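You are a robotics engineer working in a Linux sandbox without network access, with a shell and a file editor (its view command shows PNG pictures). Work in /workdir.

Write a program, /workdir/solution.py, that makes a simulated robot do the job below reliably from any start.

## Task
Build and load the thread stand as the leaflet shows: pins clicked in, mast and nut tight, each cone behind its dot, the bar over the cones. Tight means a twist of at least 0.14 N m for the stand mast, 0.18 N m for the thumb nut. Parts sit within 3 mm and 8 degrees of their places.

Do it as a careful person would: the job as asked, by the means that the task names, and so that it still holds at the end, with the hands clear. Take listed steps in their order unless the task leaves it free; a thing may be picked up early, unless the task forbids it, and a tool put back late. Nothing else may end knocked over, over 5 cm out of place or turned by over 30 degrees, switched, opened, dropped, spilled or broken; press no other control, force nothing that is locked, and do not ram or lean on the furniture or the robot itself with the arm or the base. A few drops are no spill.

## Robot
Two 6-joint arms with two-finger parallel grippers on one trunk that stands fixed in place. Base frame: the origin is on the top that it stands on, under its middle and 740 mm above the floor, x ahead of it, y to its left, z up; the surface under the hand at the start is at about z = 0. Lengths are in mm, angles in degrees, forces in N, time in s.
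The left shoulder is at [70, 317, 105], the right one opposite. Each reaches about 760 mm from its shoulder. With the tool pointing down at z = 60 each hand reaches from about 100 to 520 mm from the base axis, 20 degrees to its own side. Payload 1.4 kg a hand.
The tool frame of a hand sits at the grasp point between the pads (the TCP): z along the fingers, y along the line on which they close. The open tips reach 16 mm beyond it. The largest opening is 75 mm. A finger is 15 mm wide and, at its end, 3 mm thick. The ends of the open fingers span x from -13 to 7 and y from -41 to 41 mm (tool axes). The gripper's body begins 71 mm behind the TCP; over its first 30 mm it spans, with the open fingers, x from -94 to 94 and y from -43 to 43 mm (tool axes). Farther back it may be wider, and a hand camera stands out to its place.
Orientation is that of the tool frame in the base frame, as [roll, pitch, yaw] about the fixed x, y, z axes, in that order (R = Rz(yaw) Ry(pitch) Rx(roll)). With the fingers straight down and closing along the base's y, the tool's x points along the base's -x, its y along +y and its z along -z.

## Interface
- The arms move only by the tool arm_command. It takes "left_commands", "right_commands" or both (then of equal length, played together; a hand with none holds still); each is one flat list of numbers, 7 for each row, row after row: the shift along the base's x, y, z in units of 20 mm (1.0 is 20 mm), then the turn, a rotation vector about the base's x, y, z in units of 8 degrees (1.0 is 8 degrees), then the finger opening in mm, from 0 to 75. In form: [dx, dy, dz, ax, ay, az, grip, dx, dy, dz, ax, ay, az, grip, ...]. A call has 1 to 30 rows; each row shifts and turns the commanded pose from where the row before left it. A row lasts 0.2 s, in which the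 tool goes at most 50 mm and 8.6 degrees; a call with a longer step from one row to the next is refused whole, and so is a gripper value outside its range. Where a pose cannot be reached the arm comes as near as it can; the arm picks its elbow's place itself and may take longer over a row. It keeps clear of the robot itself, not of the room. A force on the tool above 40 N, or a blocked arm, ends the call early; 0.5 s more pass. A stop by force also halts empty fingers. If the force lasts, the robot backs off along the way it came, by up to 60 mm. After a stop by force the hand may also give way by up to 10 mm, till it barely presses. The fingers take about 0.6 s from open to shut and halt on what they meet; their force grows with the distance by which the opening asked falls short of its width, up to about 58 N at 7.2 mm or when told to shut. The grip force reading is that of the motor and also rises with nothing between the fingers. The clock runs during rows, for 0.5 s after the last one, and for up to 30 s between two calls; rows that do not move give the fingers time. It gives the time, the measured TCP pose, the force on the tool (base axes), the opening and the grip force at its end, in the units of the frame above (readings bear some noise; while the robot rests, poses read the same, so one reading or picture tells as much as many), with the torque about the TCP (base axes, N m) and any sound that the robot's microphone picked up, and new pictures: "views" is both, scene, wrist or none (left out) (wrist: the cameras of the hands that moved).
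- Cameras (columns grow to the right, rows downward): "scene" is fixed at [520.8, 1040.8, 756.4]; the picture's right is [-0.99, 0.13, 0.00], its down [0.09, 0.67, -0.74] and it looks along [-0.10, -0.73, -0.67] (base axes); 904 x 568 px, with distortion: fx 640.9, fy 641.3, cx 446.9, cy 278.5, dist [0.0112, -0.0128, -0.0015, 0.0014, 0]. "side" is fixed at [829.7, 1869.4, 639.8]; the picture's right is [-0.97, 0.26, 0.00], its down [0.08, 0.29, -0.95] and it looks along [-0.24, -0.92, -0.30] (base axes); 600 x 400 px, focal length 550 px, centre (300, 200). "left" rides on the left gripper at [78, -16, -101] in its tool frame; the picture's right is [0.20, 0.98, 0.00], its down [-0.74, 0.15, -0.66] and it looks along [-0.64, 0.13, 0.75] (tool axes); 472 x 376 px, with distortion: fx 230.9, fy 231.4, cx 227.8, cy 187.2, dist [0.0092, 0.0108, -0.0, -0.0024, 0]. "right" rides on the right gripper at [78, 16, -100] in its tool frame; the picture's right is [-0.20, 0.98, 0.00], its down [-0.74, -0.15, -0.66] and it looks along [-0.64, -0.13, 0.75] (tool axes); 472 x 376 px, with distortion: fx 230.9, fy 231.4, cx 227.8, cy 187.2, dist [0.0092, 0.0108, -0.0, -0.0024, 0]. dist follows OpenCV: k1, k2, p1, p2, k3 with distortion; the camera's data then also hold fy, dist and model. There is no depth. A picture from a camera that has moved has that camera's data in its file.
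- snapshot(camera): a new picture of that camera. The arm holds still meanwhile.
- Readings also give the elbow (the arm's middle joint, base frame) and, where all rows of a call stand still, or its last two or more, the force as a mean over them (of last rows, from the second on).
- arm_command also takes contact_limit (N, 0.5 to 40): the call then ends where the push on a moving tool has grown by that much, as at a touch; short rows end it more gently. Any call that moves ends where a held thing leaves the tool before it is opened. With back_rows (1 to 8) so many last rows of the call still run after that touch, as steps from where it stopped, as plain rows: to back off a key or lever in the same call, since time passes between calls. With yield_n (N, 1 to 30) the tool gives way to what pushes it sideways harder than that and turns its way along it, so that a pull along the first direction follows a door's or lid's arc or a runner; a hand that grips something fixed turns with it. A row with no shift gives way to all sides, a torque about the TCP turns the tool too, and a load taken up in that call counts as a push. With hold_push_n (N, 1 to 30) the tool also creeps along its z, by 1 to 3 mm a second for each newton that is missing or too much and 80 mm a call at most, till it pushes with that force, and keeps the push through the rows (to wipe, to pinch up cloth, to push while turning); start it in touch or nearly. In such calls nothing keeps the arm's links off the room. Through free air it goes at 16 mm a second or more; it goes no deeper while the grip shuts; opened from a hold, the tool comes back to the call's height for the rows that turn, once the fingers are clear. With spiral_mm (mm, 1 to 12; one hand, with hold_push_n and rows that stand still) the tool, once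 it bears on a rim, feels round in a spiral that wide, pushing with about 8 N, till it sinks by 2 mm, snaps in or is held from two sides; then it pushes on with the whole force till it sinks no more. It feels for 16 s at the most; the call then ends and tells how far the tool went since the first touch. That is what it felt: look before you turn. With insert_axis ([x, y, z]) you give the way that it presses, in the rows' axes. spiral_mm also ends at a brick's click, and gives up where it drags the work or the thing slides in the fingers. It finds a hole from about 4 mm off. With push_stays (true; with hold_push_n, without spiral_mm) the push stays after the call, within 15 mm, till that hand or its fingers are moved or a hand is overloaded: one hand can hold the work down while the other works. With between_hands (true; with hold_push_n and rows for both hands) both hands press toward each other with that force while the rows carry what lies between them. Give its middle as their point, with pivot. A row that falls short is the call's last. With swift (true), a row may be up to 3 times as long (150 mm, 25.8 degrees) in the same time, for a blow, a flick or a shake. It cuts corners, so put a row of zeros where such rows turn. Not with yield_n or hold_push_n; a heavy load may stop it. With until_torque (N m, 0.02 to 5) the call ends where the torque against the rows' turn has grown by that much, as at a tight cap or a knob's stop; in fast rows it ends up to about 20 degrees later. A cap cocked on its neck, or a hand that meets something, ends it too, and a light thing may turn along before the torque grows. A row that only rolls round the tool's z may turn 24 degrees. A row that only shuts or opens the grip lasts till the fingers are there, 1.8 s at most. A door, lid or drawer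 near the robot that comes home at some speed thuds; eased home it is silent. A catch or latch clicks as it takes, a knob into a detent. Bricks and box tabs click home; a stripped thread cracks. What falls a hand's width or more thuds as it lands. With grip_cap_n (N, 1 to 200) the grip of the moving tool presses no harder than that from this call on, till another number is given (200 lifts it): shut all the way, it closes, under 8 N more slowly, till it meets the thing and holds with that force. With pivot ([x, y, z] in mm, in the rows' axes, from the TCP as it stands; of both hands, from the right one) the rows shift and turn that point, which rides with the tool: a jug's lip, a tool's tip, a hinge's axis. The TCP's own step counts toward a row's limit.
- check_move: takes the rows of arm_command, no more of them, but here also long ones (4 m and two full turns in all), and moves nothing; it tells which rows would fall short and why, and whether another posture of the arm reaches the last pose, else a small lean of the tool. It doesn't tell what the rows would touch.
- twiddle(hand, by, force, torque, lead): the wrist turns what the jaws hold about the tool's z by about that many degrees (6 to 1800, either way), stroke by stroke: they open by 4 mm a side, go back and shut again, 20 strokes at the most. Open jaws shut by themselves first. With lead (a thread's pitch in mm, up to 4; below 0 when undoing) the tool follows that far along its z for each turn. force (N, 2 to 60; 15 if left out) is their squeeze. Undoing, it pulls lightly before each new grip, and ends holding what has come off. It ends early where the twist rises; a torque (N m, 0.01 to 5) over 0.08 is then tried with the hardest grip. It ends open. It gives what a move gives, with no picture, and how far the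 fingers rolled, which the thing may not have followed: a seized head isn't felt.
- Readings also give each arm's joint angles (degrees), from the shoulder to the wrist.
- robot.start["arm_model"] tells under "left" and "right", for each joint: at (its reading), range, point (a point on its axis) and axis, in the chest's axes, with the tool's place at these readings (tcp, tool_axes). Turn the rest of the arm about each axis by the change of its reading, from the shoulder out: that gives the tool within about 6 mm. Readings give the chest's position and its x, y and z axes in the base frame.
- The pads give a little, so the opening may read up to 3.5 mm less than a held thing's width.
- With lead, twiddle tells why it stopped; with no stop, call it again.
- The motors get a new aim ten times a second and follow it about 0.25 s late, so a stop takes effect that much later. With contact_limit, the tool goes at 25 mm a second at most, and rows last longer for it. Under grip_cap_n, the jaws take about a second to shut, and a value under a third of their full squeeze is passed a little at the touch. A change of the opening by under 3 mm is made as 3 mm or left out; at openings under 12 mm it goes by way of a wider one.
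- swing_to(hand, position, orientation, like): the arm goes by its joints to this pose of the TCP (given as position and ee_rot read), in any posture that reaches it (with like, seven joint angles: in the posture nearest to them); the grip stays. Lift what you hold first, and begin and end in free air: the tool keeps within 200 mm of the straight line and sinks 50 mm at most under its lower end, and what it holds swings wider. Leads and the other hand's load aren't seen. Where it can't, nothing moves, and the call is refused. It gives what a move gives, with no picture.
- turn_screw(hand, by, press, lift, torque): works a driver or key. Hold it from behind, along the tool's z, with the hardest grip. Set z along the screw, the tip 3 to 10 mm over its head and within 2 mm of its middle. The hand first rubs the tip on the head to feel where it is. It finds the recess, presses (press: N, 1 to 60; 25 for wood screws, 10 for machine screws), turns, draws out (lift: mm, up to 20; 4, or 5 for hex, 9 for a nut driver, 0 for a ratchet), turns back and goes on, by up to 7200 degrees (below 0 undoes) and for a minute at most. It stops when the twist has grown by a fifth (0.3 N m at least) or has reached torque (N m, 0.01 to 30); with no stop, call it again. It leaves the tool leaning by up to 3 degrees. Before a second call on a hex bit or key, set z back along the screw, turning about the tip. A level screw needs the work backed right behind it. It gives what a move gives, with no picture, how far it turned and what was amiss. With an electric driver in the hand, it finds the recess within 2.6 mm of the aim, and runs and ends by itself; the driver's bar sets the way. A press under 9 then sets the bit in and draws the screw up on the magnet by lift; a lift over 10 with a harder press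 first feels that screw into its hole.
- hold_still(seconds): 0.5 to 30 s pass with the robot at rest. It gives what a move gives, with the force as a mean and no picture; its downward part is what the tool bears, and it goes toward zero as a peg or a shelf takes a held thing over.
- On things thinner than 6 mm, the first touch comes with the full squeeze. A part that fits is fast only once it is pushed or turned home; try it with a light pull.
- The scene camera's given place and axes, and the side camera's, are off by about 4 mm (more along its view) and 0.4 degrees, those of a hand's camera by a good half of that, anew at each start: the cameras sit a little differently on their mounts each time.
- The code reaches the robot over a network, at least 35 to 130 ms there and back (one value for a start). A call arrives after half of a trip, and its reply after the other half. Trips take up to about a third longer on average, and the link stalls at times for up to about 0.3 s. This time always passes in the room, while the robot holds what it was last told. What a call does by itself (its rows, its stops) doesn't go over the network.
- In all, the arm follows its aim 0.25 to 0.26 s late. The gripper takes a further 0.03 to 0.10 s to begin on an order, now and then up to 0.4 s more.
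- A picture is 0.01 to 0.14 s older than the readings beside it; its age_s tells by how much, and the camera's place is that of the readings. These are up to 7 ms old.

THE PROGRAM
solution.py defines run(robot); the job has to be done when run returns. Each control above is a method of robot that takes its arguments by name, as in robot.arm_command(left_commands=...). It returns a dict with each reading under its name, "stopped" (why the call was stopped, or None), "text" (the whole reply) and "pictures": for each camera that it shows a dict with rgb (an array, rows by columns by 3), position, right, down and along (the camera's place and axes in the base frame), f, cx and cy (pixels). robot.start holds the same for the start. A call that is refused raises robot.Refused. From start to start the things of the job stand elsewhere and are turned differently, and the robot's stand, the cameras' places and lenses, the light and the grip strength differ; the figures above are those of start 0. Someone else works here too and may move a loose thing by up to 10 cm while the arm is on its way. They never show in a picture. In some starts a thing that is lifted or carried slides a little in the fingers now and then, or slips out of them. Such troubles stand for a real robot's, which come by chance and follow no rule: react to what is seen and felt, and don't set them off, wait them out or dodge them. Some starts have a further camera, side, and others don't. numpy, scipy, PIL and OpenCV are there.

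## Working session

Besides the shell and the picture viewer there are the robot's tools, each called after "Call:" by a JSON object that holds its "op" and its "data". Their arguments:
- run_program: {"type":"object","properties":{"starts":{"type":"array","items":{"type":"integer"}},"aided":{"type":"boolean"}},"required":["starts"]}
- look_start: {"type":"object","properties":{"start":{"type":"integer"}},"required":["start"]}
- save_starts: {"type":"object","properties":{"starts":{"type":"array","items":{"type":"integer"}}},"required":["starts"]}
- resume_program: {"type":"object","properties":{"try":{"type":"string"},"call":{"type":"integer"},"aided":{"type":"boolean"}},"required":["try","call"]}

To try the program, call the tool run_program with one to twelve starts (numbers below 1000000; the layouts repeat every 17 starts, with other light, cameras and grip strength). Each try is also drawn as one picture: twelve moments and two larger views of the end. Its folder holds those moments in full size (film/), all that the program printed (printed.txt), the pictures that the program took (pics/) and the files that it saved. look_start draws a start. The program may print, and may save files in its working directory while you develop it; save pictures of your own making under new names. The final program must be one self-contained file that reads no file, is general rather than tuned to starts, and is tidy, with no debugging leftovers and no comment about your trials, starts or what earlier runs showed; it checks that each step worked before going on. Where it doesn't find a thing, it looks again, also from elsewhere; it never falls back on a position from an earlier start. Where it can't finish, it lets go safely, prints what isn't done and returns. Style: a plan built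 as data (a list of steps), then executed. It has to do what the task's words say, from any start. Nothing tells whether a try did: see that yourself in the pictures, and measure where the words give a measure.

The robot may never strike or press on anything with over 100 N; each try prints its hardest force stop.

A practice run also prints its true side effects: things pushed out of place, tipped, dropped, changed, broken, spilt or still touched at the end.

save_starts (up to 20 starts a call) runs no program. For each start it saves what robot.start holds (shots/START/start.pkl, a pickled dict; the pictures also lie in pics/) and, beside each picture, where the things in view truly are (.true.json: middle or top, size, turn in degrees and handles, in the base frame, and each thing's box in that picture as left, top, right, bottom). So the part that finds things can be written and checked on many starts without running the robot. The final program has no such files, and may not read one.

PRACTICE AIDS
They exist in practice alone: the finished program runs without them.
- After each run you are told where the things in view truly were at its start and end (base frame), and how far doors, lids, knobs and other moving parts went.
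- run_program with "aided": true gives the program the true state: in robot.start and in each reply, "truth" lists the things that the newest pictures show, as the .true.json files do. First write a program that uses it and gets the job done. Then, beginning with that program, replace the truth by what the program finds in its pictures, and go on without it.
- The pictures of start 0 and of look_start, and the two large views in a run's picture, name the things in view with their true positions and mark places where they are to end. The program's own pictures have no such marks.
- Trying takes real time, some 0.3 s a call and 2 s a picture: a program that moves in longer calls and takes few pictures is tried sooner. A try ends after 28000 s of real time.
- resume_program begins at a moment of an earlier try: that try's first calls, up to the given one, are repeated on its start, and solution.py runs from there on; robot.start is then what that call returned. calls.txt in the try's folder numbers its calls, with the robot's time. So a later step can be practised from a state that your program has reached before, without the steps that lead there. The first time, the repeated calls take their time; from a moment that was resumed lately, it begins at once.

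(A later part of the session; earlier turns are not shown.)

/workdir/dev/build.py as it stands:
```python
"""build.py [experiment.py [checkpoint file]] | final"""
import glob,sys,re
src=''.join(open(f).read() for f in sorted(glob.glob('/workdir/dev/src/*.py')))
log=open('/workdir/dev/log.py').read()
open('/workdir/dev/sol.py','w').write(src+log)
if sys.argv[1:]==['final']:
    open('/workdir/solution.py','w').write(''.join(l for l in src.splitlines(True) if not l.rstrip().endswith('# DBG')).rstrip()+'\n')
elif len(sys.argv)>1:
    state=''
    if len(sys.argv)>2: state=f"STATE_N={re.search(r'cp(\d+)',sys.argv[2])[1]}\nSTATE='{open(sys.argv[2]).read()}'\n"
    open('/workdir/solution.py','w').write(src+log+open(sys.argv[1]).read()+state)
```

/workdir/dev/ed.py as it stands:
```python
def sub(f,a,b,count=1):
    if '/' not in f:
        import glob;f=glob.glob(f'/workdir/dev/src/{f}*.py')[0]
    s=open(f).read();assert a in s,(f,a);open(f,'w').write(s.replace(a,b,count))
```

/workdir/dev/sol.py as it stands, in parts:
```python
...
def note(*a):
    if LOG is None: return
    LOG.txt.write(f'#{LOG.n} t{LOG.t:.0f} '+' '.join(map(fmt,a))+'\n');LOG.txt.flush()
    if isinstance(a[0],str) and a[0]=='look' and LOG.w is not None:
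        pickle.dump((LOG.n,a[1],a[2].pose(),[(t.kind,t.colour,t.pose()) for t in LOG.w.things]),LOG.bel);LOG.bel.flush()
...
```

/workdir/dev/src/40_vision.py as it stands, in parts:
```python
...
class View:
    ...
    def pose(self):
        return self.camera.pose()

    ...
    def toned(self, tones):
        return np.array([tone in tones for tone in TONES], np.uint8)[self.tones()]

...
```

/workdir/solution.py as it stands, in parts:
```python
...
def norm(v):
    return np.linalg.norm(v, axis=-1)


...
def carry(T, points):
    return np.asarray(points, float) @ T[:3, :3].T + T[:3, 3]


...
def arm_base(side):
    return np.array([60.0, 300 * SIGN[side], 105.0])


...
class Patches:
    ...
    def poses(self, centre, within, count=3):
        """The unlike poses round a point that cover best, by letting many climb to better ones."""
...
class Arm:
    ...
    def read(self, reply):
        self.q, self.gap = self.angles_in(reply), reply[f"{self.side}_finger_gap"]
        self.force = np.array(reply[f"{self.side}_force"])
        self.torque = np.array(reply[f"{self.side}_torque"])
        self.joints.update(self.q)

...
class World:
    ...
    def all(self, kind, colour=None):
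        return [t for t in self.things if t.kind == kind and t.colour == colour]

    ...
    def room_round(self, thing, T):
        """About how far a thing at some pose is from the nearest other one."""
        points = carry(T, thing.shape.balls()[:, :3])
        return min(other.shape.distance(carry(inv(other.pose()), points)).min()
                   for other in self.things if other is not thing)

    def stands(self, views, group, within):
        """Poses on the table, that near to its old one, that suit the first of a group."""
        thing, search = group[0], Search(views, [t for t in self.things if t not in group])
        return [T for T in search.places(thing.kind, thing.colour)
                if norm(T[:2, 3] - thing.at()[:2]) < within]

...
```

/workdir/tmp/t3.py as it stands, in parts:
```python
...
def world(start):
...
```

```bash
cd /workdir; for n in 752 1041 1048 1050 1095 1286 1414 1415 1430 1651 1811 1814 1888 2013 2250 2324 2336 2449 2612; do sed -n ${n}p solution.py; done; python3 - <<'E'
import re
s=open('solution.py').read()
print([s[:m.start()].count('\n')+1 for m in re.finditer(r'\n\n\n\n',s)])
print([i+1 for i,l in enumerate(s.split('\n')) if l!=l.rstrip()])
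for i,l in enumerate(s.split('\n')):
    if '#' in l and '-----' not in l: print(i+1,l[l.index('#'):][:110])
E
sed -n 1,95p dev/src/45_find.py
```

```text
            gaudy = cv2.morphologyEx(1 - self.toned(("wood", "grey", "dark")), cv2.MORPH_OPEN, np.ones((4, 4)))
        cloud = rng.uniform(-1, 1, (20000, 3)) * (self.middle + (self.shape.radius, self.shape.radius, 0))
            wide = cv2.dilate(cv2.morphologyEx(own, cv2.MORPH_OPEN, np.ones((size, size))), np.ones((9, 9)))
                       | view.hidden(t for t in known if t.kind in ("easel", "leaflet")) & view.toned(PALE))
            if all(norm(middles[k] - middles[j]) > 25 or abs(R[k, :, 2] @ R[j, :, 2]) < 0.9 for j in chosen):
                    best, merit, view.support[thing] = self.belief.save(), share - handicap, (count, share)
            rests = carry(work[1], np.outer(np.linspace(0, lying(work[1]), 8), work[0].shape.height * UP))
        self.solids = {t: (inv(T), t.shape, bool(work) and t.shape.distance(carry(inv(T), rests)).min() < 15)
        solid[0] = np.minimum(centres[:, 2] + slack, BACK_OF_TABLE - centres @ self.back[:3] - self.back[3])
        merit = (apart.min(1).clip(0, 330) + 0.3 * apart.clip(0, 330).mean(1) - 0.5 * np.abs(q[:, 0] - 10)
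        stands, tumbled = self.stands(views, [thing], within), [thing.pose(), *patches.poses(centre, within)]
        flat = [pose(carry(T, patches.middle) * [1, 1, 0], yaw=bearing(T[:3, 2]) - 90) @ FALLEN[thing.kind]
TURNING_GRIPS["cone"] = [replace(TURNING_GRIPS["cone"][0], height=height, width=width, setback=11, play=8)
        if (carry(T, points)[:, 0].min() > 135 and all(norm(T[:3, 3] - arm_base(a.side)) < 600 for a in arms)
                                    ((17, -5, 3), (11, -10.5, 4), (5, -16, 5), (-1, -21.5, 6), (-7, -27, 7))
            spaces = [Space(self, arm, 0, alone=True, work=(bar, T @ pose(yaw=turns[k] + 5 * np.sign(turn))))
                    poses.append(shifted(tool, tip - finger[0] - out * ((finger - finger[0]) @ out).min()))
            merit, best = max((merit + 3, best), relay(self, thing, seats[0]), key=lambda entry: entry[0])
            print("Not done: " + "; ".join(undone) if undone else "The thread stand is built and loaded.")
[1027]
[]
127 # of the joints, in N m per degree
240 # Edges of a finger that the hand's camera sees against the background, from end to end, with the
241 # finger to their right; y counts outward from its pad.
262 # Weights of red, green and blue by which a thing of that tone stands out from what lies round it.
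393 # The plate's x runs from the dots to the sockets, its y along their row.
595 # lowered when it has proved hard to make out
645 # this near to a hand's camera, white things may look darker than their ground
933 # A thing's tone, level cuts through it, and a rim round it that shows the bare table; cuts and rim
934 # are given as (z, half width, half length or 0 if round).
1044 # how many pixels deep each lies in a patch; nan where that is not known
1117 # how far down a thing may have slid in the fingers
1125 # from which side of the held thing the hand reaches
1126 # how far above its foot the held thing was taken
1127 # of the held thing at that place
1128 # the pose in free air from which the hand went to its work
1129 # postures in which the robot would go no farther
1392 # in the plate's frame
1394 # between an arm that is about to work and the other one
1395 # a force beyond what the joints' friction accounts for
1843 # of the TCP above the thing's foot
1844 # of the thing between the pads
1846 # the preferred angle between the fingers and the thing's axis
1847 # how far the TCP stays short of that axis
1848 # directions, in the thing's frame, to reach along
1849 # how far the hand draws back as it lifts
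1851 # the spins for a thing that lies on its side
1852 # between the thing and each open finger
1871 # Grips that bring in what lies too near or too far for those above.
1876 # Grips that stand a fallen thing up, and those that lay it down again where that can be done.
1907 # of the open fingers
1908 # where the thing is, or is to go
1911 # from where the open hand comes, or whither it leaves
2047 # how far above the mouth of its guide a part is brought
2048 # a part that has moved farther in the fingers has lost its place there
2049 # Where to try next when a part has come down on the rim of its guide: ahead of the hand, which its
2050 # camera judges worst, and to its left.
2246 # N m
2248 # Points on the edges of the shut fingers, from their tip back.
2382 # in the plate's frame
2383 # how far above its place the part meets what guides it there
2385 # the dot whose colour the part has to have
2411 # the carry under way, and where its thing came from
2412 # steps before and after their inspection
# ---------------------------------------------------------------- finding things anew

CELL = 4.0
MAP_X, MAP_Y = np.meshgrid(np.arange(-80, 880, CELL), np.arange(-760, 760, CELL), indexing="ij")
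# A thing's tone, level cuts through it, and a rim round it that shows the bare table; cuts and rim
# are given as (z, half width, half length or 0 if round).
CUTS = {"plate": ("mint", [(12, 56, 168)], (0, 70, 183)),
        "bar": ("white", [(8, 8, 146)], (0, 20, 160)),
        "cone": (None, [(15, 22, 0), (50, 20, 0), (85, 17, 0)], (0, 36, 0)),
        "holder": ("white", [(2, 25, 0), (20, 13, 0), (37, 11, 0)], (0, 36, 0)),
        "cushion": ("pink", [(25, 11, 0)], (0, 28, 0)),
        "nut": ("dark", [(6, 10, 0), (15, 10, 0)], (0, 24, 0)),
        "mast": ("dark", [(138, 8, 0), (150, 8, 0)], (144, 30, 0))}


def stencil(half_width, half_length, yaw, rim=False):
    """Weights that average a map over a disc or a turned rectangle, or one side of its rim."""
    reach = int(np.hypot(half_width, half_length) / CELL) + 3
    x, y = CELL * np.mgrid[-reach:reach + 1, -reach:reach + 1]
    c, s, _ = towards(yaw)
    across, along = c * x + s * y, c * y - s * x
    depth = (np.maximum(np.abs(across) - half_width, np.abs(along) - half_length)
             if half_length else np.hypot(x, y) - half_width)
    weights = (np.abs(depth - CELL) <= CELL) & (across > 0) if rim else depth <= 0
    return weights.astype(np.float32) / weights.sum()


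class Search:
    """What some views show where the things that are known leave them free."""

    def __init__(self, views, known):
        self.views = [(view, np.where(view.hidden(known), -1, view.tones())) for view in views]

    def evidence(self, z, values, otherwise):
        """The mean worth of the tones that the views show at each cell of a level plane."""
        table = np.array([values.get(tone, otherwise) for tone in TONES] + [0], np.float32)
        total, count = 0, 0.3
        for view, tones in self.views:
            if z not in view.maps:
                local = carry(inv(view.pose()), np.stack([MAP_X, MAP_Y, 0 * MAP_X + z], -1))
                uv = view.pixels(local)
                index = view.lookup(np.arange(tones.size).reshape(tones.shape), uv)
                view.maps[z] = np.where(view.inside(uv) & (local[..., 2] > 30), index, -1)
            shown = np.append(tones, -1)[view.maps[z]]
            total, count = total + table[shown], count + (shown >= 0)
        return (total / count).astype(np.float32)

    def places(self, kind, colour=None, count=8):
        """The poses on the table at which the views' tones best suit a thing."""
        if kind not in CUTS:
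            return []
        tone, cuts, rim = CUTS[kind]
        tone = tone or colour
        worth = {tone: 1, "wood": -1, "grey": 0.7 if tone == "white" else 0.2}
        layers = [self.evidence(z, worth, -0.2) for z, *_ in cuts]
        ground = self.evidence(rim[0], {tone: -1, "wood": 1}, 1 if rim[0] else -0.2)
        best, best_yaw = np.full(MAP_X.shape, -9.0), np.zeros(MAP_X.shape)
        for yaw in range(0, 180, 3) if rim[2] else [0]:
            inner = np.mean([cv2.filter2D(layer, -1, stencil(*cut[1:], yaw))
                             for layer, cut in zip(layers, cuts)], 0)
            sides = [cv2.filter2D(ground, -1, stencil(*rim[1:], yaw + turn, True))
                     for turn in range(0, 360, 180 if rim[2] else 90)]
            outer = np.min(sides, 0) + np.mean(sides, 0)
            merit = np.where((inner > 0.1) & (MAP_X > -20), inner + 0.4 * outer, -9)
            best_yaw[merit > best] = yaw
            best = np.maximum(best, merit)
        found = []
        while len(found) < count and best.max() > 0.15:
            k = np.unravel_index(best.argmax(), best.shape)
            found.append(pose((MAP_X[k], MAP_Y[k], 0), yaw=best_yaw[k]))
            best[np.hypot(MAP_X - MAP_X[k], MAP_Y - MAP_Y[k]) < 30] = -9
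        return found

    def racks(self):
        """For each likely collar of the mast, the turns of the rack that suit the edges best."""
        marks = [(x, y, z) for x in (-24.3, 24.3) for y in range(-110, 111, 20) for z in (0, 9.5)]
        marks += [(x, y, z) for x in (-5, 5) for y in RACK_PINS for z in (18, 26, 50, 65, 80, 90)]
        found = []
        for T in self.places("mast", count=4):
            poses = [T @ pose(yaw=yaw) @ pose((0, -RACK_MAST, 0)) for yaw in range(0, 360, 2)]
            points, merit = np.array([carry(P, marks) for P in poses]), 0
            for view, tones in self.views:
                uv = view.project(points)
                seen = view.inside(uv) & (view.lookup(tones, uv) >= 0)
                merit += (view.lookup(view.wood_edges(), uv) * seen).sum(1) / (seen.sum(1) + 20)
            peaks = np.flatnonzero((merit > np.roll(merit, 1)) & (merit >= np.roll(merit, -1)))
            found += [(merit[k], poses[k]) for k in peaks]
        return [T for _, T in sorted(found, key=lambda pair: -pair[0])[:6]]

    def dots(self, T):
        """The thread colour at each dot of a plate at T, and how many samples showed it."""
        votes = np.zeros((len(STATIONS), len(TONES) + 1))
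        for (view, tones), x, y in itertools.product(self.views, (-4, 0, 4), (-4, 0, 4)):
            uv = view.project(carry(T, [(DOT_X + x, at + y, PLATE_TOP) for at in STATIONS]))
            votes[range(len(STATIONS)), view.lookup(tones, uv)] += view.inside(uv)
```

```bash
cd /workdir; python3 - <<'E'
import sys; sys.path.insert(0,'dev')
from ed import sub
sub('45','\n\n\n\nPALE','\n\n\nPALE')
sub('40','''            gaudy = cv2.morphologyEx(1 - self.toned(("wood", "grey", "dark")), cv2.MORPH_OPEN, np.ones((4, 4)))
''','''            drab = self.toned(("wood", "grey", "dark"))
            gaudy = cv2.morphologyEx(1 - drab, cv2.MORPH_OPEN, np.ones((4, 4)))
''')
sub('65','''        stands, tumbled = self.stands(views, [thing], within), [thing.pose(), *patches.poses(centre, within)]
''','''        stands = self.stands(views, [thing], within)
        tumbled = [thing.pose(), *patches.poses(centre, within)]
''')
sub('70','''        if (carry(T, points)[:, 0].min() > 135 and all(norm(T[:3, 3] - arm_base(a.side)) < 600 for a in arms)
                and world.room_round(thing, T) > 35):
''','''        if (all(norm(T[:3, 3] - arm_base(arm.side)) < 600 for arm in arms)
                and carry(T, points)[:, 0].min() > 135 and world.room_round(thing, T) > 35):
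''')
sub('90','''        except Trouble as trouble:
            note("GIVING''','''        except (Trouble, ValueError, cv2.error) as trouble:
            note("GIVING''')
E
grep -n -B6 -A6 'drab = ' dev/src/40_vision.py; python3 dev/build.py final; python3 dev/lint.py solution.py; python3 -c "import solution; print(len(solution.PLAN))"; cp -r dev/src bak/src_034; cp solution.py bak/final_034.py; md5sum solution.py; tail -50 solution.py
```

```text
108-
109-    def wood_edges(self):
110-        """How much of an edge there is at each pixel, away from the coloured and white things."""
111-        if "edges" not in self.maps:
112-            level = np.log(self.image.mean(2) + 8)
113-            slope = np.hypot(cv2.Sobel(level, -1, 1, 0), cv2.Sobel(level, -1, 0, 1))
114:            drab = self.toned(("wood", "grey", "dark"))
115-            gaudy = cv2.morphologyEx(1 - drab, cv2.MORPH_OPEN, np.ones((4, 4)))
116-            slope[cv2.dilate(gaudy, np.ones((7, 7))) > 0] = 0.1
117-            self.maps["edges"] = cv2.GaussianBlur(slope.clip(0, 0.5), (0, 0), 1)
118-        return self.maps["edges"]
119-
120-
16
308ac7124163e8396069aeda9e416353  solution.py
                peers = sum(other.kind == step.kind for other in pending)
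                if not peers or step in postponed or any(arm.held for arm in self.arms.values()):
                    raise
                postponed.add(step)
                pending.insert(peers, step)

    def audit(self, plan):
        """Look the finished stand over; if the nut has dragged the bar along, both are to do again."""
        bar, = self.all("bar")
        self.belief.loosen(bar.index, spread(yaw=5))
        self.look("scene")
        holes = bar.at([(0, y, 0) for y in STATIONS])
        self.overlook(list(self.arms.values()), holes, np.ones(len(holes)))
        if abs(self.skew(bar)) > 6:
            self.done -= {step for step in plan if step.kind in ("bar", "nut")}
            self.fastened -= {step for step in plan if step.kind == "nut"}

    def stand_back(self):
        """Give back what a hand still holds, and draw both hands away."""
        for arm in self.arms.values():
            with contextlib.suppress(Trouble):
                if arm.held:
                    self.back_off(arm)
                    self.give_back()
            with contextlib.suppress(Trouble):
                if arm.held:
                    self.drop_gently(arm)
                if arm.refuge is not None:
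                    self.back_off(arm)
                built = [t.at() for t in self.things if t.parent is self.plate]
                self.make_way(arm, np.vstack([self.other(arm).balls()[:, :3], *built]))

    def execute(self, plan):
        try:
            self.survey()
            for _ in range(3):
                self.work_off([step for step in plan if step not in self.done])
                self.audit(plan)
                if self.done == set(plan):
                    break
        except (Trouble, ValueError, cv2.error) as trouble:
            print(f"Giving up: {trouble}.")
        finally:
            self.stand_back()
            undone = [str(step) for step in plan if step not in self.done]
            print("Not done: " + "; ".join(undone) if undone else "The thread stand is built and loaded.")


def run(robot):
    Job(robot).execute(PLAN)
```

Call:
{"op": "run_program", "data": {"starts": [100,101,102,103,104,105,106,107,108,109,110,111]}}

```text
start 100: the program ran to its end; ended at 1217 s after 814 calls; force stops 0; side effects: none; picture: runs/034_start100/film.png
truly, at the start (base frame, mm): cone holder middle [150.0, 243.0, 20.0], turned -81.0 degrees; overlock cone middle [447.0, -361.0, 54.0], turned -78.0 degrees; cone holder middle [166.0, -31.0, 20.0], turned 171.0 degrees; overlock cone middle [340.0, -352.0, 54.0], turned -113.0 degrees; cone holder middle [394.0, 182.0, 20.0], turned -151.0 degrees; overlock cone middle [457.0, -474.0, 54.0], turned -89.0 degrees; cone holder middle [507.0, 165.0, 20.0], turned 39.0 degrees; overlock cone middle [345.0, -461.0, 54.0], turned -75.0 degrees; guide bar middle [211.0, -270.0, 5.0], turned -87.0 degrees; pin cushion middle [161.0, 96.0, 17.0], turned 9.0 degrees;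 spool pin middle [280.0, 154.0, 51.0], turned -82.0 degrees; spool pin middle [286.0, 106.0, 51.0], turned -82.0 degrees; spool pin middle [293.0, 59.0, 51.0], turned -82.0 degrees; spool pin middle [299.0, 11.0, 51.0], turned -82.0 degrees; stand mast middle [307.0, -44.0, 103.0], turned -82.0 degrees; thumb nut middle [267.0, -218.0, 9.0], turned -114.0 degrees
truly, at the end (base frame, mm): cone holder middle [438.0, -235.0, 50.0], turned 159.0 degrees; overlock cone middle [439.0, 35.0, 88.0], turned -28.0 degrees; cone holder middle [439.0, -42.0, 50.0], turned 168.0 degrees; overlock cone middle [439.0, -41.0, 88.0], turned -93.0 degrees; cone holder middle [437.0, -158.0, 50.0], turned -129.0 degrees; overlock cone middle [438.0, -159.0, 88.0], turned 20.0 degrees; cone holder middle [438.0, 36.0, 50.0], turned 29.0 degrees; overlock cone middle [437.0, -236.0, 88.0], turned -35.0 degrees; guide bar middle [439.0, -100.0, 200.0], turned -91.0 degrees; pin cushion middle [385.0, -99.0, 33.0], turned -62.0 degrees; spool pin middle [438.0, -42.0, 57.0], turned -81.0 degrees; spool pin middle [438.0, -235.0, 57.0], turned -131.0 degrees; spool pin middle [438.0, -158.0, 57.0], turned -160.0 degrees; stand mast middle [438.0, -100.0, 123.0], turned -100.0 degrees; thumb nut middle [438.0, -100.0, 214.0], turned 164.0 degrees; pin block middle [293.0, 54.0, 13.0], turned -82.0 degrees
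The thread stand is built and loaded.

start 101: the program ran to its end; ended at 1141 s after 747 calls; force stops 0; side effects: none; picture: runs/034_start101/film.png
truly, at the start (base frame, mm): cone holder middle [182.0, -38.0, 20.0], turned 74.0 degrees; overlock cone middle [487.0, -329.0, 54.0], turned -97.0 degrees; cone holder middle [514.0, 216.0, 20.0], turned -62.0 degrees; overlock cone middle [346.0, -339.0, 54.0], turned -95.0 degrees; cone holder middle [429.0, 157.0, 20.0], turned 97.0 degrees; overlock cone middle [497.0, -437.0, 54.0], turned -104.0 degrees; cone holder middle [298.0, 340.0, 20.0], turned 119.0 degrees; overlock cone middle [357.0, -463.0, 54.0], turned 176.0 degrees; guide bar middle [226.0, -300.0, 5.0], turned -69.0 degrees; pin cushion middle [629.0, 287.0, 17.0], turned -122.0 degrees; spool pin middle [263.0, 216.0, 51.0], turned -88.0 degrees; spool pin middle [265.0, 168.0, 51.0], turned -88.0 degrees; spool pin middle [266.0, 120.0, 51.0], turned -88.0 degrees; spool pin middle [268.0, 72.0, 51.0], turned -88.0 degrees; stand mast middle [270.0, 16.0, 103.0], turned -88.0 degrees; thumb nut middle [322.0, -45.0, 9.0], turned -93.0 degrees
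truly, at the end (base frame, mm): cone holder middle [438.0, -236.0, 50.0], turned 24.0 degrees; overlock cone middle [440.0, 35.0, 88.0], turned -58.0 degrees; cone holder middle [439.0, 35.0, 50.0], turned -82.0 degrees; overlock cone middle [438.0, -42.0, 88.0], turned -44.0 degrees; cone holder middle [437.0, -158.0, 50.0], turned 119.0 degrees; overlock cone middle [437.0, -159.0, 88.0], turned -4.0 degrees; cone holder middle [439.0, -42.0, 50.0], turned 35.0 degrees; overlock cone middle [438.0, -235.0, 88.0], turned -143.0 degrees; guide bar middle [438.0, -101.0, 200.0], turned 89.0 degrees; pin cushion middle [384.0, -101.0, 33.0], turned -132.0 degrees; spool pin middle [438.0, 35.0, 57.0], turned -102.0 degrees; spool pin middle [438.0, -235.0, 57.0], turned -141.0 degrees; spool pin middle [438.0, -42.0, 57.0], turned -100.0 degrees; spool pin middle [438.0, -158.0, 57.0], turned 160.0 degrees; stand mast middle [438.0, -100.0, 123.0], turned -110.0 degrees; thumb nut middle [438.0, -100.0, 214.0], turned -122.0 degrees
The thread stand is built and loaded.

start 102: the program ran to its end; ended at 1171 s after 751 calls; force stops 0; side effects: none; picture: runs/034_start102/film.png
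truly, at the start (base frame, mm): cone holder middle [445.0, 404.0, 20.0], turned -130.0 degrees; overlock cone middle [318.0, -1.0, 54.0], turned -139.0 degrees; cone holder middle [398.0, 628.0, 20.0], turned -33.0 degrees; overlock cone middle [222.0, 66.0, 54.0], turned -161.0 degrees; cone holder middle [634.0, 375.0, 20.0], turned -45.0 degrees; overlock cone middle [260.0, -102.0, 54.0], turned -154.0 degrees; cone holder middle [609.0, 518.0, 20.0], turned 154.0 degrees; overlock cone middle [128.0, 20.0, 54.0], turned -123.0 degrees; guide bar middle [126.0, 183.0, 5.0], turned -129.0 degrees; pin cushion middle [752.0, 439.0, 17.0], turned 7.0 degrees; spool pin middle [414.0, 479.0, 51.0], turned -143.0 degrees; spool pin middle [376.0, 450.0, 51.0], turned -143.0 degrees; spool pin middle [338.0, 421.0, 51.0], turned -143.0 degrees; spool pin middle [299.0, 392.0, 51.0], turned -143.0 degrees; stand mast middle [255.0, 358.0, 103.0], turned -143.0 degrees; thumb nut middle [347.0, 316.0, 9.0], turned -27.0 degrees
truly, at the end (base frame, mm): cone holder middle [355.0, 90.0, 50.0], turned -175.0 degrees; overlock cone middle [546.0, 281.0, 88.0], turned -94.0 degrees; cone holder middle [410.0, 144.0, 50.0], turned -177.0 degrees; overlock cone middle [492.0, 226.0, 88.0], turned -176.0 degrees; cone holder middle [547.0, 280.0, 50.0], turned -60.0 degrees; overlock cone middle [410.0, 145.0, 88.0], turned -149.0 degrees; cone holder middle [492.0, 226.0, 50.0], turned 61.0 degrees; overlock cone middle [355.0, 90.0, 88.0], turned -77.0 degrees; guide bar middle [450.0, 185.0, 200.0], turned 45.0 degrees; pin cushion middle [412.0, 224.0, 33.0], turned -38.0 degrees; spool pin middle [356.0, 90.0, 57.0], turned 151.0 degrees; spool pin middle [410.0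, 144.0, 57.0], turned 92.0 degrees; spool pin middle [492.0, 226.0, 57.0], turned -145.0 degrees; spool pin middle [547.0, 281.0, 57.0], turned -168.0 degrees; stand mast middle [451.0, 185.0, 123.0], turned -175.0 degrees; thumb nut middle [451.0, 185.0, 214.0], turned -85.0 degrees
The thread stand is built and loaded.

start 103: the program ran to its end; ended at 1208 s after 781 calls; force stops 0; side effects: none; picture: runs/034_start103/film.png
truly, at the start (base frame, mm): cone holder middle [459.0, 161.0, 20.0], turned -58.0 degrees; overlock cone middle [429.0, -355.0, 54.0], turned -110.0 degrees; cone holder middle [169.0, -30.0, 20.0], turned 58.0 degrees; overlock cone middle [328.0, -342.0, 54.0], turned -10.0 degrees; cone holder middle [642.0, 208.0, 20.0], turned 44.0 degrees; overlock cone middle [526.0, -469.0, 54.0], turned -69.0 degrees; cone holder middle [149.0, 177.0, 20.0], turned -143.0 degrees; overlock cone middle [329.0, -438.0, 54.0], turned -106.0 degrees; guide bar middle [187.0, -247.0, 5.0], turned -92.0 degrees; pin cushion middle [201.0, 67.0, 17.0], turned 5.0 degrees; spool pin middle [308.0, 161.0, 51.0], turned -98.0 degrees; spool pin middle [301.0, 113.0, 51.0], turned -98.0 degrees; spool pin middle [295.0, 66.0, 51.0], turned -98.0 degrees; spool pin middle [289.0, 18.0, 51.0], turned -98.0 degrees; stand mast middle [281.0, -37.0, 103.0], turned -98.0 degrees; thumb nut middle [282.0, -126.0, 9.0], turned -72.0 degrees
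truly, at the end (base frame, mm): cone holder middle [438.0, 36.0, 50.0], turned -68.0 degrees; overlock cone middle [438.0, 36.0, 88.0], turned -60.0 degrees; cone holder middle [437.0, -235.0, 50.0], turned 9.0 degrees; overlock cone middle [438.0, -42.0, 88.0], turned 80.0 degrees; cone holder middle [438.0, -42.0, 50.0], turned -21.0 degrees; overlock cone middle [440.0, -158.0, 88.0], turned 38.0 degrees; cone holder middle [438.0, -158.0, 50.0], turned -155.0 degrees; overlock cone middle [438.0, -235.0, 88.0], turned -66.0 degrees; guide bar middle [438.0, -101.0, 200.0], turned -90.0 degrees; pin cushion middle [384.0, -100.0, 33.0], turned -46.0 degrees; spool pin middle [438.0, 35.0, 57.0], turned -101.0 degrees; spool pin middle [438.0, -235.0, 57.0], turned -140.0 degrees; spool pin middle [438.0, -42.0, 57.0], turned -100.0 degrees; spool pin middle [438.0, -158.0, 57.0], turned 161.0 degrees; stand mast middle [438.0, -100.0, 123.0], turned -110.0 degrees; thumb nut middle [438.0, -100.0, 214.0], turned -123.0 degrees
The thread stand is built and loaded.

start 104: the program ran to its end; ended at 1094 s after 735 calls; force stops 0; side effects: none; picture: runs/034_start104/film.png
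truly, at the start (base frame, mm): cone holder middle [163.0, 63.0, 20.0], turned 41.0 degrees; overlock cone middle [443.0, -399.0, 54.0], turned -102.0 degrees; cone holder middle [376.0, 267.0, 20.0], turned -22.0 degrees; overlock cone middle [338.0, -405.0, 54.0], turned -117.0 degrees; cone holder middle [538.0, 300.0, 20.0], turned -117.0 degrees; overlock cone middle [470.0, -503.0, 54.0], turned -56.0 degrees; cone holder middle [472.0, 124.0, 20.0], turned -67.0 degrees; overlock cone middle [379.0, -496.0, 54.0], turned -75.0 degrees; guide bar middle [253.0, -398.0, 5.0], turned -99.0 degrees; pin cushion middle [194.0, 163.0, 17.0], turned 149.0 degrees; spool pin middle [313.0, 143.0, 51.0], turned -101.0 degrees; spool pin middle [304.0, 96.0, 51.0], turned -101.0 degrees; spool pin middle [295.0, 49.0, 51.0], turned -101.0 degrees; spool pin middle [287.0, 2.0, 51.0], turned -101.0 degrees; stand mast middle [276.0, -53.0, 103.0], turned -101.0 degrees; thumb nut middle [315.0, -142.0, 9.0], turned -124.0 degrees
truly, at the end (base frame, mm): cone holder middle [437.0, -285.0, 50.0], turned -30.0 degrees; overlock cone middle [439.0, -16.0, 88.0], turned -52.0 degrees; cone holder middle [438.0, -93.0, 50.0], turned -82.0 degrees; overlock cone middle [438.0, -92.0, 88.0], turned -47.0 degrees; cone holder middle [438.0, -15.0, 50.0], turned -156.0 degrees; overlock cone middle [439.0, -208.0, 88.0], turned 14.0 degrees; cone holder middle [439.0, -208.0, 50.0], turned -40.0 degrees; overlock cone middle [438.0, -285.0, 88.0], turned -45.0 degrees; guide bar middle [437.0, -150.0, 200.0], turned 90.0 degrees; pin cushion middle [385.0, -150.0, 33.0], turned 89.0 degrees; spool pin middle [438.0, -15.0, 57.0], turned -112.0 degrees; spool pin middle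 [438.0, -285.0, 57.0], turned -164.0 degrees; spool pin middle [438.0, -208.0, 57.0], turned 140.0 degrees; spool pin middle [438.0, -92.0, 57.0], turned -100.0 degrees; stand mast middle [438.0, -150.0, 123.0], turned -130.0 degrees; thumb nut middle [438.0, -150.0, 214.0], turned -176.0 degrees
The thread stand is built and loaded.

start 105: the program ran to its end; ended at 98 s after 37 calls; force stops 0; side effects: none; picture: runs/034_start105/film.png
truly, at the start (base frame, mm): cone holder middle [305.0, 410.0, 20.0], turned 8.0 degrees; overlock cone middle [466.0, -304.0, 54.0], turned -100.0 degrees; cone holder middle [290.0, 301.0, 20.0], turned 11.0 degrees; overlock cone middle [357.0, -273.0, 54.0], turned -92.0 degrees; cone holder middle [477.0, 321.0, 20.0], turned -105.0 degrees; overlock cone middle [515.0, -409.0, 54.0], turned -90.0 degrees; cone holder middle [486.0, 204.0, 20.0], turned 158.0 degrees; overlock cone middle [403.0, -417.0, 54.0], turned 41.0 degrees; guide bar middle [231.0, -255.0, 5.0], turned -100.0 degrees; pin cushion middle [310.0, 201.0, 17.0], turned 125.0 degrees; spool pin middle [230.0, 197.0, 51.0], turned -93.0 degrees; spool pin middle [227.0, 150.0, 51.0], turned -93.0 degrees; spool pin middle [224.0, 102.0, 51.0], turned -93.0 degrees; spool pin middle [221.0, 54.0, 51.0], turned -93.0 degrees; stand mast middle [218.0, -2.0, 103.0], turned -93.0 degrees; thumb nut middle [305.0, -99.0, 9.0], turned -102.0 degrees
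truly, at the end (base frame, mm): cone holder middle [305.0, 410.0, 20.0], turned 8.0 degrees; overlock cone middle [466.0, -304.0, 54.0], turned -100.0 degrees; cone holder middle [290.0, 301.0, 20.0], turned 11.0 degrees; overlock cone middle [357.0, -273.0, 54.0], turned -92.0 degrees; cone holder middle [477.0, 321.0, 20.0], turned -105.0 degrees; overlock cone middle [515.0, -409.0, 54.0], turned -90.0 degrees; cone holder middle [486.0, 204.0, 20.0], turned 158.0 degrees; overlock cone middle [403.0, -417.0, 54.0], turned 41.0 degrees; guide bar middle [231.0, -255.0, 5.0], turned -100.0 degrees; pin cushion middle [310.0, 201.0, 17.0], turned 125.0 degrees; spool pin middle [230.0, 197.0, 51.0], turned -93.0 degrees; spool pin middle [227.0, 150.0, 51.0], turned -93.0 degrees; spool pin middle [224.0, 102.0, 51.0], turned -93.0 degrees; spool pin middle [221.0, 54.0, 51.0], turned -93.0 degrees; stand mast middle [218.0, -2.0, 103.0], turned -93.0 degrees; thumb nut middle [305.0, -99.0, 9.0], turned -102.0 degrees
Giving up: could not find: ['holder', 'bar'].
Not done: the mast at 0 mm along the row; the pin at 135 mm along the row; the pin at 58 mm along the row; the pin at -58 mm along the row; the pin at -135 mm along the row; the holder at 135 mm along the row; the holder at 58 mm along the row; the holder at -58 mm along the row; the holder at -135 mm along the row; the cone at 58 mm along the row; the cone at -58 mm along the row; the cone at 135 mm along the row; the cone at -135 mm along the row; the bar at 0 mm along the row; the nut at 0 mm along the row; the cushion at 0 mm along the row

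start 106: the program ran to its end; ended at 1242 s after 766 calls; force stops 0; side effects: none; picture: runs/034_start106/film.png
truly, at the start (base frame, mm): cone holder middle [141.0, -79.0, 20.0], turned 170.0 degrees; overlock cone middle [486.0, -364.0, 54.0], turned -94.0 degrees; cone holder middle [437.0, 373.0, 20.0], turned 42.0 degrees; overlock cone middle [359.0, -351.0, 54.0], turned -101.0 degrees; cone holder middle [619.0, 176.0, 20.0], turned 57.0 degrees; overlock cone middle [486.0, -487.0, 54.0], turned -73.0 degrees; cone holder middle [158.0, 258.0, 20.0], turned -123.0 degrees; overlock cone middle [393.0, -452.0, 54.0], turned -98.0 degrees; guide bar middle [250.0, -306.0, 5.0], turned -95.0 degrees; pin cushion middle [411.0, 188.0, 17.0], turned 138.0 degrees; spool pin middle [280.0, 212.0, 51.0], turned -85.0 degrees; spool pin middle [284.0, 164.0, 51.0], turned -85.0 degrees; spool pin middle [288.0, 116.0, 51.0], turned -85.0 degrees; spool pin middle [292.0, 69.0, 51.0], turned -85.0 degrees; stand mast middle [297.0, 13.0, 103.0], turned -85.0 degrees; thumb nut middle [316.0, -55.0, 9.0], turned -64.0 degrees
truly, at the end (base frame, mm): cone holder middle [438.0, -158.0, 50.0], turned 64.0 degrees; overlock cone middle [439.0, 35.0, 88.0], turned -40.0 degrees; cone holder middle [438.0, 36.0, 50.0], turned 12.0 degrees; overlock cone middle [438.0, -41.0, 88.0], turned -20.0 degrees; cone holder middle [438.0, -42.0, 50.0], turned 22.0 degrees; overlock cone middle [438.0, -158.0, 88.0], turned 27.0 degrees; cone holder middle [437.0, -235.0, 50.0], turned 126.0 degrees; overlock cone middle [438.0, -235.0, 88.0], turned -68.0 degrees; guide bar middle [438.0, -100.0, 200.0], turned -89.0 degrees; pin cushion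 middle [385.0, -100.0, 33.0], turned 68.0 degrees; spool pin middle [438.0, 35.0, 57.0], turned -102.0 degrees; spool pin middle [438.0, -235.0, 57.0], turned -141.0 degrees; spool pin middle [438.0, -42.0, 57.0], turned -120.0 degrees; spool pin middle [438.0, -158.0, 57.0], turned 166.0 degrees; stand mast middle [438.0, -100.0, 123.0], turned -110.0 degrees; thumb nut middle [438.0, -100.0, 214.0], turned -117.0 degrees
The thread stand is built and loaded.

start 107: the program ran to its end; ended at 1139 s after 733 calls; force stops 0; side effects: none; picture: runs/034_start107/film.png
truly, at the start (base frame, mm): cone holder middle [169.0, -78.0, 20.0], turned 17.0 degrees; overlock cone middle [569.0, -320.0, 54.0], turned -79.0 degrees; cone holder middle [218.0, 361.0, 20.0], turned 58.0 degrees; overlock cone middle [388.0, -347.0, 54.0], turned -101.0 degrees; cone holder middle [422.0, 201.0, 20.0], turned 60.0 degrees; overlock cone middle [460.0, -487.0, 54.0], turned -125.0 degrees; cone holder middle [371.0, 302.0, 20.0], turned 164.0 degrees; overlock cone middle [339.0, -455.0, 54.0], turned -106.0 degrees; guide bar middle [233.0, -324.0, 5.0], turned -85.0 degrees; pin cushion middle [206.0, 103.0, 17.0], turned -180.0 degrees; spool pin middle [295.0, 196.0, 51.0], turned -96.0 degrees; spool pin middle [290.0, 149.0, 51.0], turned -96.0 degrees; spool pin middle [285.0, 101.0, 51.0], turned -96.0 degrees; spool pin middle [279.0, 53.0, 51.0], turned -96.0 degrees; stand mast middle [273.0, -3.0, 103.0], turned -96.0 degrees; thumb nut middle [265.0, -98.0, 9.0], turned -80.0 degrees
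truly, at the end (base frame, mm): cone holder middle [437.0, -235.0, 50.0], turned -43.0 degrees; overlock cone middle [437.0, 35.0, 88.0], turned -38.0 degrees; cone holder middle [438.0, 35.0, 50.0], turned -22.0 degrees; overlock cone middle [438.0, -42.0, 88.0], turned -1.0 degrees; cone holder middle [438.0, -158.0, 50.0], turned 60.0 degrees; overlock cone middle [437.0, -158.0, 88.0], turned -15.0 degrees; cone holder middle [438.0, -42.0, 50.0], turned 92.0 degrees; overlock cone middle [438.0, -235.0, 88.0], turned -66.0 degrees; guide bar middle [438.0, -101.0, 200.0], turned 89.0 degrees; pin cushion middle [384.0, -100.0, 33.0], turned 119.0 degrees; spool pin middle [438.0, 35.0, 57.0], turned -111.0 degrees; spool pin middle [438.0, -158.0, 57.0], turned 149.0 degrees; stand mast middle [438.0, -100.0, 123.0], turned -120.0 degrees; thumb nut middle [438.0, -100.0, 214.0], turned -159.0 degrees; pin block middle [284.0, 97.0, 13.0], turned -96.0 degrees
The thread stand is built and loaded.

start 108: the program ran to its end; ended at 1240 s after 849 calls; force stops 0; side effects: none; picture: runs/034_start108/film.png
truly, at the start (base frame, mm): cone holder middle [419.0, 292.0, 20.0], turned -39.0 degrees; overlock cone middle [546.0, -251.0, 54.0], turned -72.0 degrees; cone holder middle [451.0, 402.0, 20.0], turned -113.0 degrees; overlock cone middle [344.0, -224.0, 54.0], turned -101.0 degrees; cone holder middle [518.0, 318.0, 20.0], turned 176.0 degrees; overlock cone middle [581.0, -357.0, 54.0], turned 34.0 degrees; cone holder middle [318.0, 442.0, 20.0], turned -102.0 degrees; overlock cone middle [396.0, -378.0, 54.0], turned 159.0 degrees; guide bar middle [257.0, -223.0, 5.0], turned -88.0 degrees; pin cushion middle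 [236.0, 309.0, 17.0], turned -133.0 degrees; spool pin middle [149.0, 165.0, 51.0], turned -80.0 degrees; spool pin middle [157.0, 118.0, 51.0], turned -80.0 degrees; spool pin middle [166.0, 71.0, 51.0], turned -80.0 degrees; spool pin middle [175.0, 23.0, 51.0], turned -80.0 degrees; stand mast middle [185.0, -32.0, 103.0], turned -80.0 degrees; thumb nut middle [315.0, -97.0, 9.0], turned 172.0 degrees
truly, at the end (base frame, mm): cone holder middle [438.0, 135.0, 50.0], turned -56.0 degrees; overlock cone middle [439.0, 136.0, 88.0], turned -31.0 degrees; cone holder middle [438.0, -58.0, 50.0], turned -153.0 degrees; overlock cone middle [437.0, 57.0, 88.0], turned -89.0 degrees; cone holder middle [438.0, -135.0, 50.0], turned 132.0 degrees; overlock cone middle [438.0, -58.0, 88.0], turned 125.0 degrees; cone holder middle [438.0, 57.0, 50.0], turned 156.0 degrees; overlock cone middle [438.0, -135.0, 88.0], turned -173.0 degrees; guide bar middle [438.0, 0.0, 200.0], turned -90.0 degrees; pin cushion middle [384.0, 1.0, 33.0], turned 147.0 degrees; spool pin middle [438.0, -58.0, 57.0], turned -81.0 degrees; spool pin middle [438.0, -135.0, 57.0], turned -140.0 degrees; spool pin middle [438.0, 135.0, 57.0], turned -32.0 degrees; spool pin middle [438.0, 58.0, 57.0], turned -87.0 degrees; stand mast middle [438.0, 0.0, 123.0], turned -49.0 degrees; thumb nut middle [438.0, 0.0, 214.0], turned 130.0 degrees
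The thread stand is built and loaded.

start 109: the program ran to its end; ended at 1207 s after 767 calls; force stops 0; side effects: none; picture: runs/034_start109/film.png
truly, at the start (base frame, mm): cone holder middle [347.0, 289.0, 20.0], turned 112.0 degrees; overlock cone middle [447.0, -348.0, 54.0], turned -77.0 degrees; cone holder middle [429.0, 132.0, 20.0], turned 24.0 degrees; overlock cone middle [328.0, -344.0, 54.0], turned -81.0 degrees; cone holder middle [550.0, 182.0, 20.0], turned 151.0 degrees; overlock cone middle [468.0, -442.0, 54.0], turned -108.0 degrees; cone holder middle [642.0, 287.0, 20.0], turned -127.0 degrees; overlock cone middle [375.0, -447.0, 54.0], turned -105.0 degrees; guide bar middle [197.0, -308.0, 5.0], turned -105.0 degrees; pin cushion middle [106.0, 153.0, 17.0], turned 120.0 degrees; spool pin middle [236.0, 199.0, 51.0], turned -82.0 degrees; spool pin middle [242.0, 152.0, 51.0], turned -82.0 degrees; spool pin middle [248.0, 104.0, 51.0], turned -82.0 degrees; spool pin middle [255.0, 57.0, 51.0], turned -82.0 degrees; stand mast middle [262.0, 1.0, 103.0], turned -82.0 degrees; thumb nut middle [310.0, -193.0, 9.0], turned -94.0 degrees
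truly, at the end (base frame, mm): cone holder middle [438.0, -158.0, 50.0], turned 62.0 degrees; overlock cone middle [438.0, 35.0, 88.0], turned -37.0 degrees; cone holder middle [438.0, -235.0, 50.0], turned -17.0 degrees; overlock cone middle [438.0, -42.0, 88.0], turned -51.0 degrees; cone holder middle [438.0, 35.0, 50.0], turned 131.0 degrees; overlock cone middle [439.0, -157.0, 88.0], turned -14.0 degrees; cone holder middle [438.0, -43.0, 50.0], turned 163.0 degrees; overlock cone middle [438.0, -235.0, 88.0], turned -75.0 degrees; guide bar middle [437.0, -101.0, 200.0], turned -90.0 degrees; pin cushion middle [383.0, -100.0, 33.0], turned 20.0 degrees; spool pin middle [438.0, 35.0, 57.0], turned -100.0 degrees; spool pin middle [438.0, -235.0, 57.0], turned -141.0 degrees; spool pin middle [438.0, -42.0, 57.0], turned -101.0 degrees; spool pin middle [438.0, -158.0, 57.0], turned 162.0 degrees; stand mast middle [438.0, -100.0, 123.0], turned -110.0 degrees; thumb nut middle [438.0, -100.0, 214.0], turned -144.0 degrees
The thread stand is built and loaded.

start 110: the program ran to its end; ended at 1208 s after 832 calls; force stops 0; side effects: none; picture: runs/034_start110/film.png
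truly, at the start (base frame, mm): cone holder middle [274.0, 147.0, 20.0], turned 1.0 degrees; overlock cone middle [452.0, -244.0, 54.0], turned -85.0 degrees; cone holder middle [413.0, 436.0, 20.0], turned -77.0 degrees; overlock cone middle [345.0, -233.0, 54.0], turned -91.0 degrees; cone holder middle [591.0, 161.0, 20.0], turned -176.0 degrees; overlock cone middle [480.0, -376.0, 54.0], turned -92.0 degrees; cone holder middle [334.0, 328.0, 20.0], turned -54.0 degrees; overlock cone middle [347.0, -360.0, 54.0], turned -67.0 degrees; guide bar middle [252.0, -241.0, 5.0], turned 92.0 degrees; pin cushion middle [440.0, 278.0, 17.0], turned 134.0 degrees; spool pin middle [187.0, 140.0, 51.0], turned -100.0 degrees; spool pin middle [179.0, 93.0, 51.0], turned -100.0 degrees; spool pin middle [171.0, 46.0, 51.0], turned -100.0 degrees; spool pin middle [163.0, -2.0, 51.0], turned -100.0 degrees; stand mast middle [153.0, -57.0, 103.0], turned -100.0 degrees; thumb nut middle [304.0, -27.0, 9.0], turned -80.0 degrees
truly, at the end (base frame, mm): cone holder middle [438.0, -58.0, 50.0], turned 10.0 degrees; overlock cone middle [439.0, 135.0, 88.0], turned -55.0 degrees; cone holder middle [438.0, 58.0, 50.0], turned -168.0 degrees; overlock cone middle [438.0, 57.0, 88.0], turned -71.0 degrees; cone holder middle [438.0, -135.0, 50.0], turned -167.0 degrees; overlock cone middle [438.0, -58.0, 88.0], turned -12.0 degrees; cone holder middle [438.0, 135.0, 50.0], turned -87.0 degrees; overlock cone middle [437.0, -136.0, 88.0], turned -37.0 degrees; guide bar middle [438.0, 1.0, 200.0], turned 89.0 degrees; pin cushion middle [384.0, -1.0, 33.0], turned 124.0 degrees; spool pin middle [438.0, -58.0, 57.0], turned -94.0 degrees; spool pin middle [438.0, -135.0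, 57.0], turned -153.0 degrees; spool pin middle [438.0, 58.0, 57.0], turned -110.0 degrees; spool pin middle [438.0, 135.0, 57.0], turned -49.0 degrees; stand mast middle [438.0, 0.0, 123.0], turned -60.0 degrees; thumb nut middle [438.0, 0.0, 214.0], turned -126.0 degrees
The thread stand is built and loaded.

start 111: the program ran to its end; ended at 1099 s after 713 calls; force stops 0; side effects: none; picture: runs/034_start111/film.png
truly, at the start (base frame, mm): cone holder middle [170.0, -14.0, 20.0], turned 32.0 degrees; overlock cone middle [440.0, -399.0, 54.0], turned -106.0 degrees; cone holder middle [503.0, 288.0, 20.0], turned 1.0 degrees; overlock cone middle [346.0, -378.0, 54.0], turned 100.0 degrees; cone holder middle [547.0, 112.0, 20.0], turned 16.0 degrees; overlock cone middle [537.0, -492.0, 54.0], turned -104.0 degrees; cone holder middle [453.0, 207.0, 20.0], turned -122.0 degrees; overlock cone middle [352.0, -527.0, 54.0], turned -128.0 degrees; guide bar middle [259.0, -350.0, 5.0], turned -89.0 degrees; pin cushion middle [378.0, 78.0, 17.0], turned -32.0 degrees; spool pin middle [268.0, 106.0, 51.0], turned -84.0 degrees; spool pin middle [274.0, 58.0, 51.0], turned -84.0 degrees; spool pin middle [279.0, 10.0, 51.0], turned -84.0 degrees; spool pin middle [285.0, -37.0, 51.0], turned -84.0 degrees; stand mast middle [291.0, -93.0, 103.0], turned -84.0 degrees; thumb nut middle [277.0, -159.0, 9.0], turned -115.0 degrees
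truly, at the end (base frame, mm): cone holder middle [437.0, -285.0, 50.0], turned -37.0 degrees; overlock cone middle [439.0, -16.0, 88.0], turned -55.0 degrees; cone holder middle [438.0, -15.0, 50.0], turned -39.0 degrees; overlock cone middle [438.0, -92.0, 88.0], turned 127.0 degrees; cone holder middle [439.0, -92.0, 50.0], turned -35.0 degrees; overlock cone middle [438.0, -208.0, 88.0], turned -44.0 degrees; cone holder middle [438.0, -208.0, 50.0], turned -133.0 degrees; overlock cone middle [439.0, -285.0, 88.0], turned -88.0 degrees; guide bar middle [439.0, -151.0, 200.0], turned 90.0 degrees; pin cushion middle [384.0, -150.0, 33.0], turned -52.0 degrees; spool pin middle [438.0, -285.0, 57.0], turned -140.0 degrees; spool pin middle [438.0, -92.0, 57.0], turned -100.0 degrees; spool pin middle [438.0, -208.0, 57.0], turned 169.0 degrees; spool pin middle [438.0, -15.0, 57.0], turned -69.0 degrees; stand mast middle [438.0, -150.0, 123.0], turned -100.0 degrees; thumb nut middle [438.0, -150.0, 214.0], turned -178.0 degrees
The thread stand is built and loaded.
```

```bash
cd /workdir; ls runs/034_start105/pics | grep png | tr '\n' ' '; python3 - <<'E'
import glob,cv2,numpy as np
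fs=sorted(glob.glob('runs/034_start105/pics/*.png'))
sc=[f for f in fs if 'scene' in f][-1]; h=[f for f in fs if 'scene' not in f and 'side' not in f][2:8]
a=cv2.imread(sc); ims=[cv2.resize(cv2.imread(f),(356,284)) for f in h]
cv2.imwrite('tmp/m.png',np.hstack([a,np.vstack([np.hstack(ims[:3]),np.hstack(ims[3:6])])])); print(sc,h)
E
sed -n 1,108p dev/src/40_vision.py
```

```text
000_left.png 000_right.png 000_scene.png 000_side.png 004_scene.png 007_left.png 009_right.png 012_left.png 014_right.png 017_left.png 019_right.png 022_right.png 024_left.png 027_left.png 030_right.png 033_left.png 036_right.png 039_right.png 042_left.png runs/034_start105/pics/004_scene.png ['runs/034_start105/pics/007_left.png', 'runs/034_start105/pics/009_right.png', 'runs/034_start105/pics/012_left.png', 'runs/034_start105/pics/014_right.png', 'runs/034_start105/pics/017_left.png', 'runs/034_start105/pics/019_right.png']
# ---------------------------------------------------------------- seeing

WOOD = np.array([128.0, 95.0, 65.0])
HUES = [("wood", 0.28, -0.35), ("wood", 0.19, -0.2), ("grey", 0, 0), ("grey", 0.07, -0.17),
        ("mint", -0.22, -0.06), ("yellow", 0.15, -1.2), ("green", -0.8, -0.7), ("red", 1.3, 0),
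        ("blue", -0.5, 0.6), ("blue", -0.25, 0.4), ("pink", 0.65, 0.22)]
HAND_SHADOW = 165.0  # this near to a hand's camera, white things may look darker than their ground
TONES = ["wood", "grey", "white", "dark", "mint", "pink", *THREAD_COLOURS]


def camera_pose(picture):
    u, _, vt = np.linalg.svd(np.array([picture[k] for k in ("right", "down", "along")], float).T)
    return pose(picture["position"], u @ vt)


class View:
    """A picture, with the frame of its camera and what blocks its sight."""

    def __init__(self, picture, camera, balls):
        self.camera, self.balls = camera, balls
        self.focal = np.array([picture["f"], picture.get("fy", picture["f"])])
        self.centre = np.array([picture["cx"], picture["cy"]])
        self.lens = np.array(picture.get("dist", np.zeros(5)), float)
        self.image = cv2.GaussianBlur(picture["rgb"].astype(np.float32), (0, 0), 0.7)
        self.size = np.array(self.image.shape[1::-1])
        self.covered = np.zeros(self.image.shape[:2], np.uint8)
        self.labels, self.maps, self.support = None, {}, {}

    def pose(self):
        return self.camera.pose()

    def pixels(self, local):
        depth = np.maximum(local[..., 2], 1.0)
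        x, y = local[..., 0] / depth, local[..., 1] / depth
        r2 = np.minimum(x * x + y * y, 4)
        k1, k2, p1, p2, k3 = self.lens
        grow = 1 + r2 * (k1 + r2 * (k2 + r2 * k3)) + 2 * (p1 * y + p2 * x)
        return np.stack([x * grow + p2 * r2, y * grow + p1 * r2], -1) * self.focal + self.centre

    def project(self, points):
        return self.pixels(carry(inv(self.pose()), points))

    def silhouette(self, pieces):
        """The mask of the convex hulls of sets of points, with a rim."""
        mask, to_local = np.zeros(self.image.shape[:2], np.uint8), inv(self.pose())
        for piece in pieces:
            local = carry(to_local, piece)
            if (local[:, 2] > 1).any():
                corners = self.pixels(local).clip(-3000, 3000).round().astype(np.int32)
                cv2.fillConvexPoly(mask, cv2.convexHull(corners), 1)
        return cv2.dilate(mask, np.ones((7, 7), np.uint8))

    def lookup(self, array, uv):
        u, v = np.moveaxis(np.clip(uv + 0.5, 0, self.size - 1).astype(int), -1, 0)
        return array[v, u]

    def inside(self, uv):
        return ((uv > 3) & (uv < self.size - 4)).all(-1)

    def behind_robot(self, points):
        eye = self.pose()[:3, 3]
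        centres, rays = self.balls[:, :3] - eye, unit(points - eye)
        along = rays @ centres.T
        miss = (centres ** 2).sum(1) - along ** 2
        return ((miss < self.balls[:, 3] ** 2) & (along > 0)
                & (along < norm(points - eye)[:, None])).any(1)

    def hidden(self, things=()):
        """The mask of all that the robot and the given things hide."""
        mask = self.covered | self.silhouette(carry(thing.pose(), piece) for thing in things
                                              for piece in thing.shape.hulls)
        local = carry(inv(self.pose()), self.balls[:, :3])
        for uv, depth, radius in zip(self.pixels(local), local[:, 2], self.balls[:, 3]):
            if depth > 2 * radius:
                cv2.circle(mask, uv.clip(-4000, 4000).astype(int).tolist(),
                           int(self.focal[0] * (radius + 3) / depth), 1, -1)
        return mask

    def shows(self, points):
        """Which points lie in the picture, well clear of the robot."""
        uv = self.project(points)
        return self.inside(uv) & (self.lookup(cv2.dilate(self.hidden(), np.ones((31, 31))), uv) == 0)

    def balance(self, gain):
        """Bring the table's wood to its usual colour; returns the gain, for views without wood."""
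        x, y = np.meshgrid(np.arange(100, 620, 8.0), np.arange(-500, 500, 8.0))
        uv = self.project(np.c_[x.ravel(), y.ravel(), 0 * x.ravel()])
        r, g, b = colours = self.lookup(self.image, uv[self.inside(uv)]).T
        wood = (r > 1.14 * g) & (r < 1.8 * g) & (g > 1.14 * b) & (g < 2.2 * b)
        if wood.sum() > 150:
            gain = WOOD / np.median(colours[:, wood], 1)
        self.image *= gain.astype(np.float32)
        return gain

    def tones(self):
        """Each pixel's index in TONES."""
        if self.labels is None:
            r, g, b = np.moveaxis(np.log(self.image + 8), -1, 0)
            nearest = np.argmin([(r - g - x) ** 2 + (b - g - y) ** 2 for _, x, y in HUES], 0)
            self.labels = np.array([TONES.index(hue[0]) for hue in HUES], np.int8)[nearest]
            level, grey = self.image.max(2), self.labels == TONES.index("grey")
            self.labels[grey & (level > 125)] = TONES.index("white")
            self.labels[grey & (level < 85) | (level < 35)] = TONES.index("dark")
        return self.labels

    def toned(self, tones):
        return np.array([tone in tones for tone in TONES], np.uint8)[self.tones()]
```

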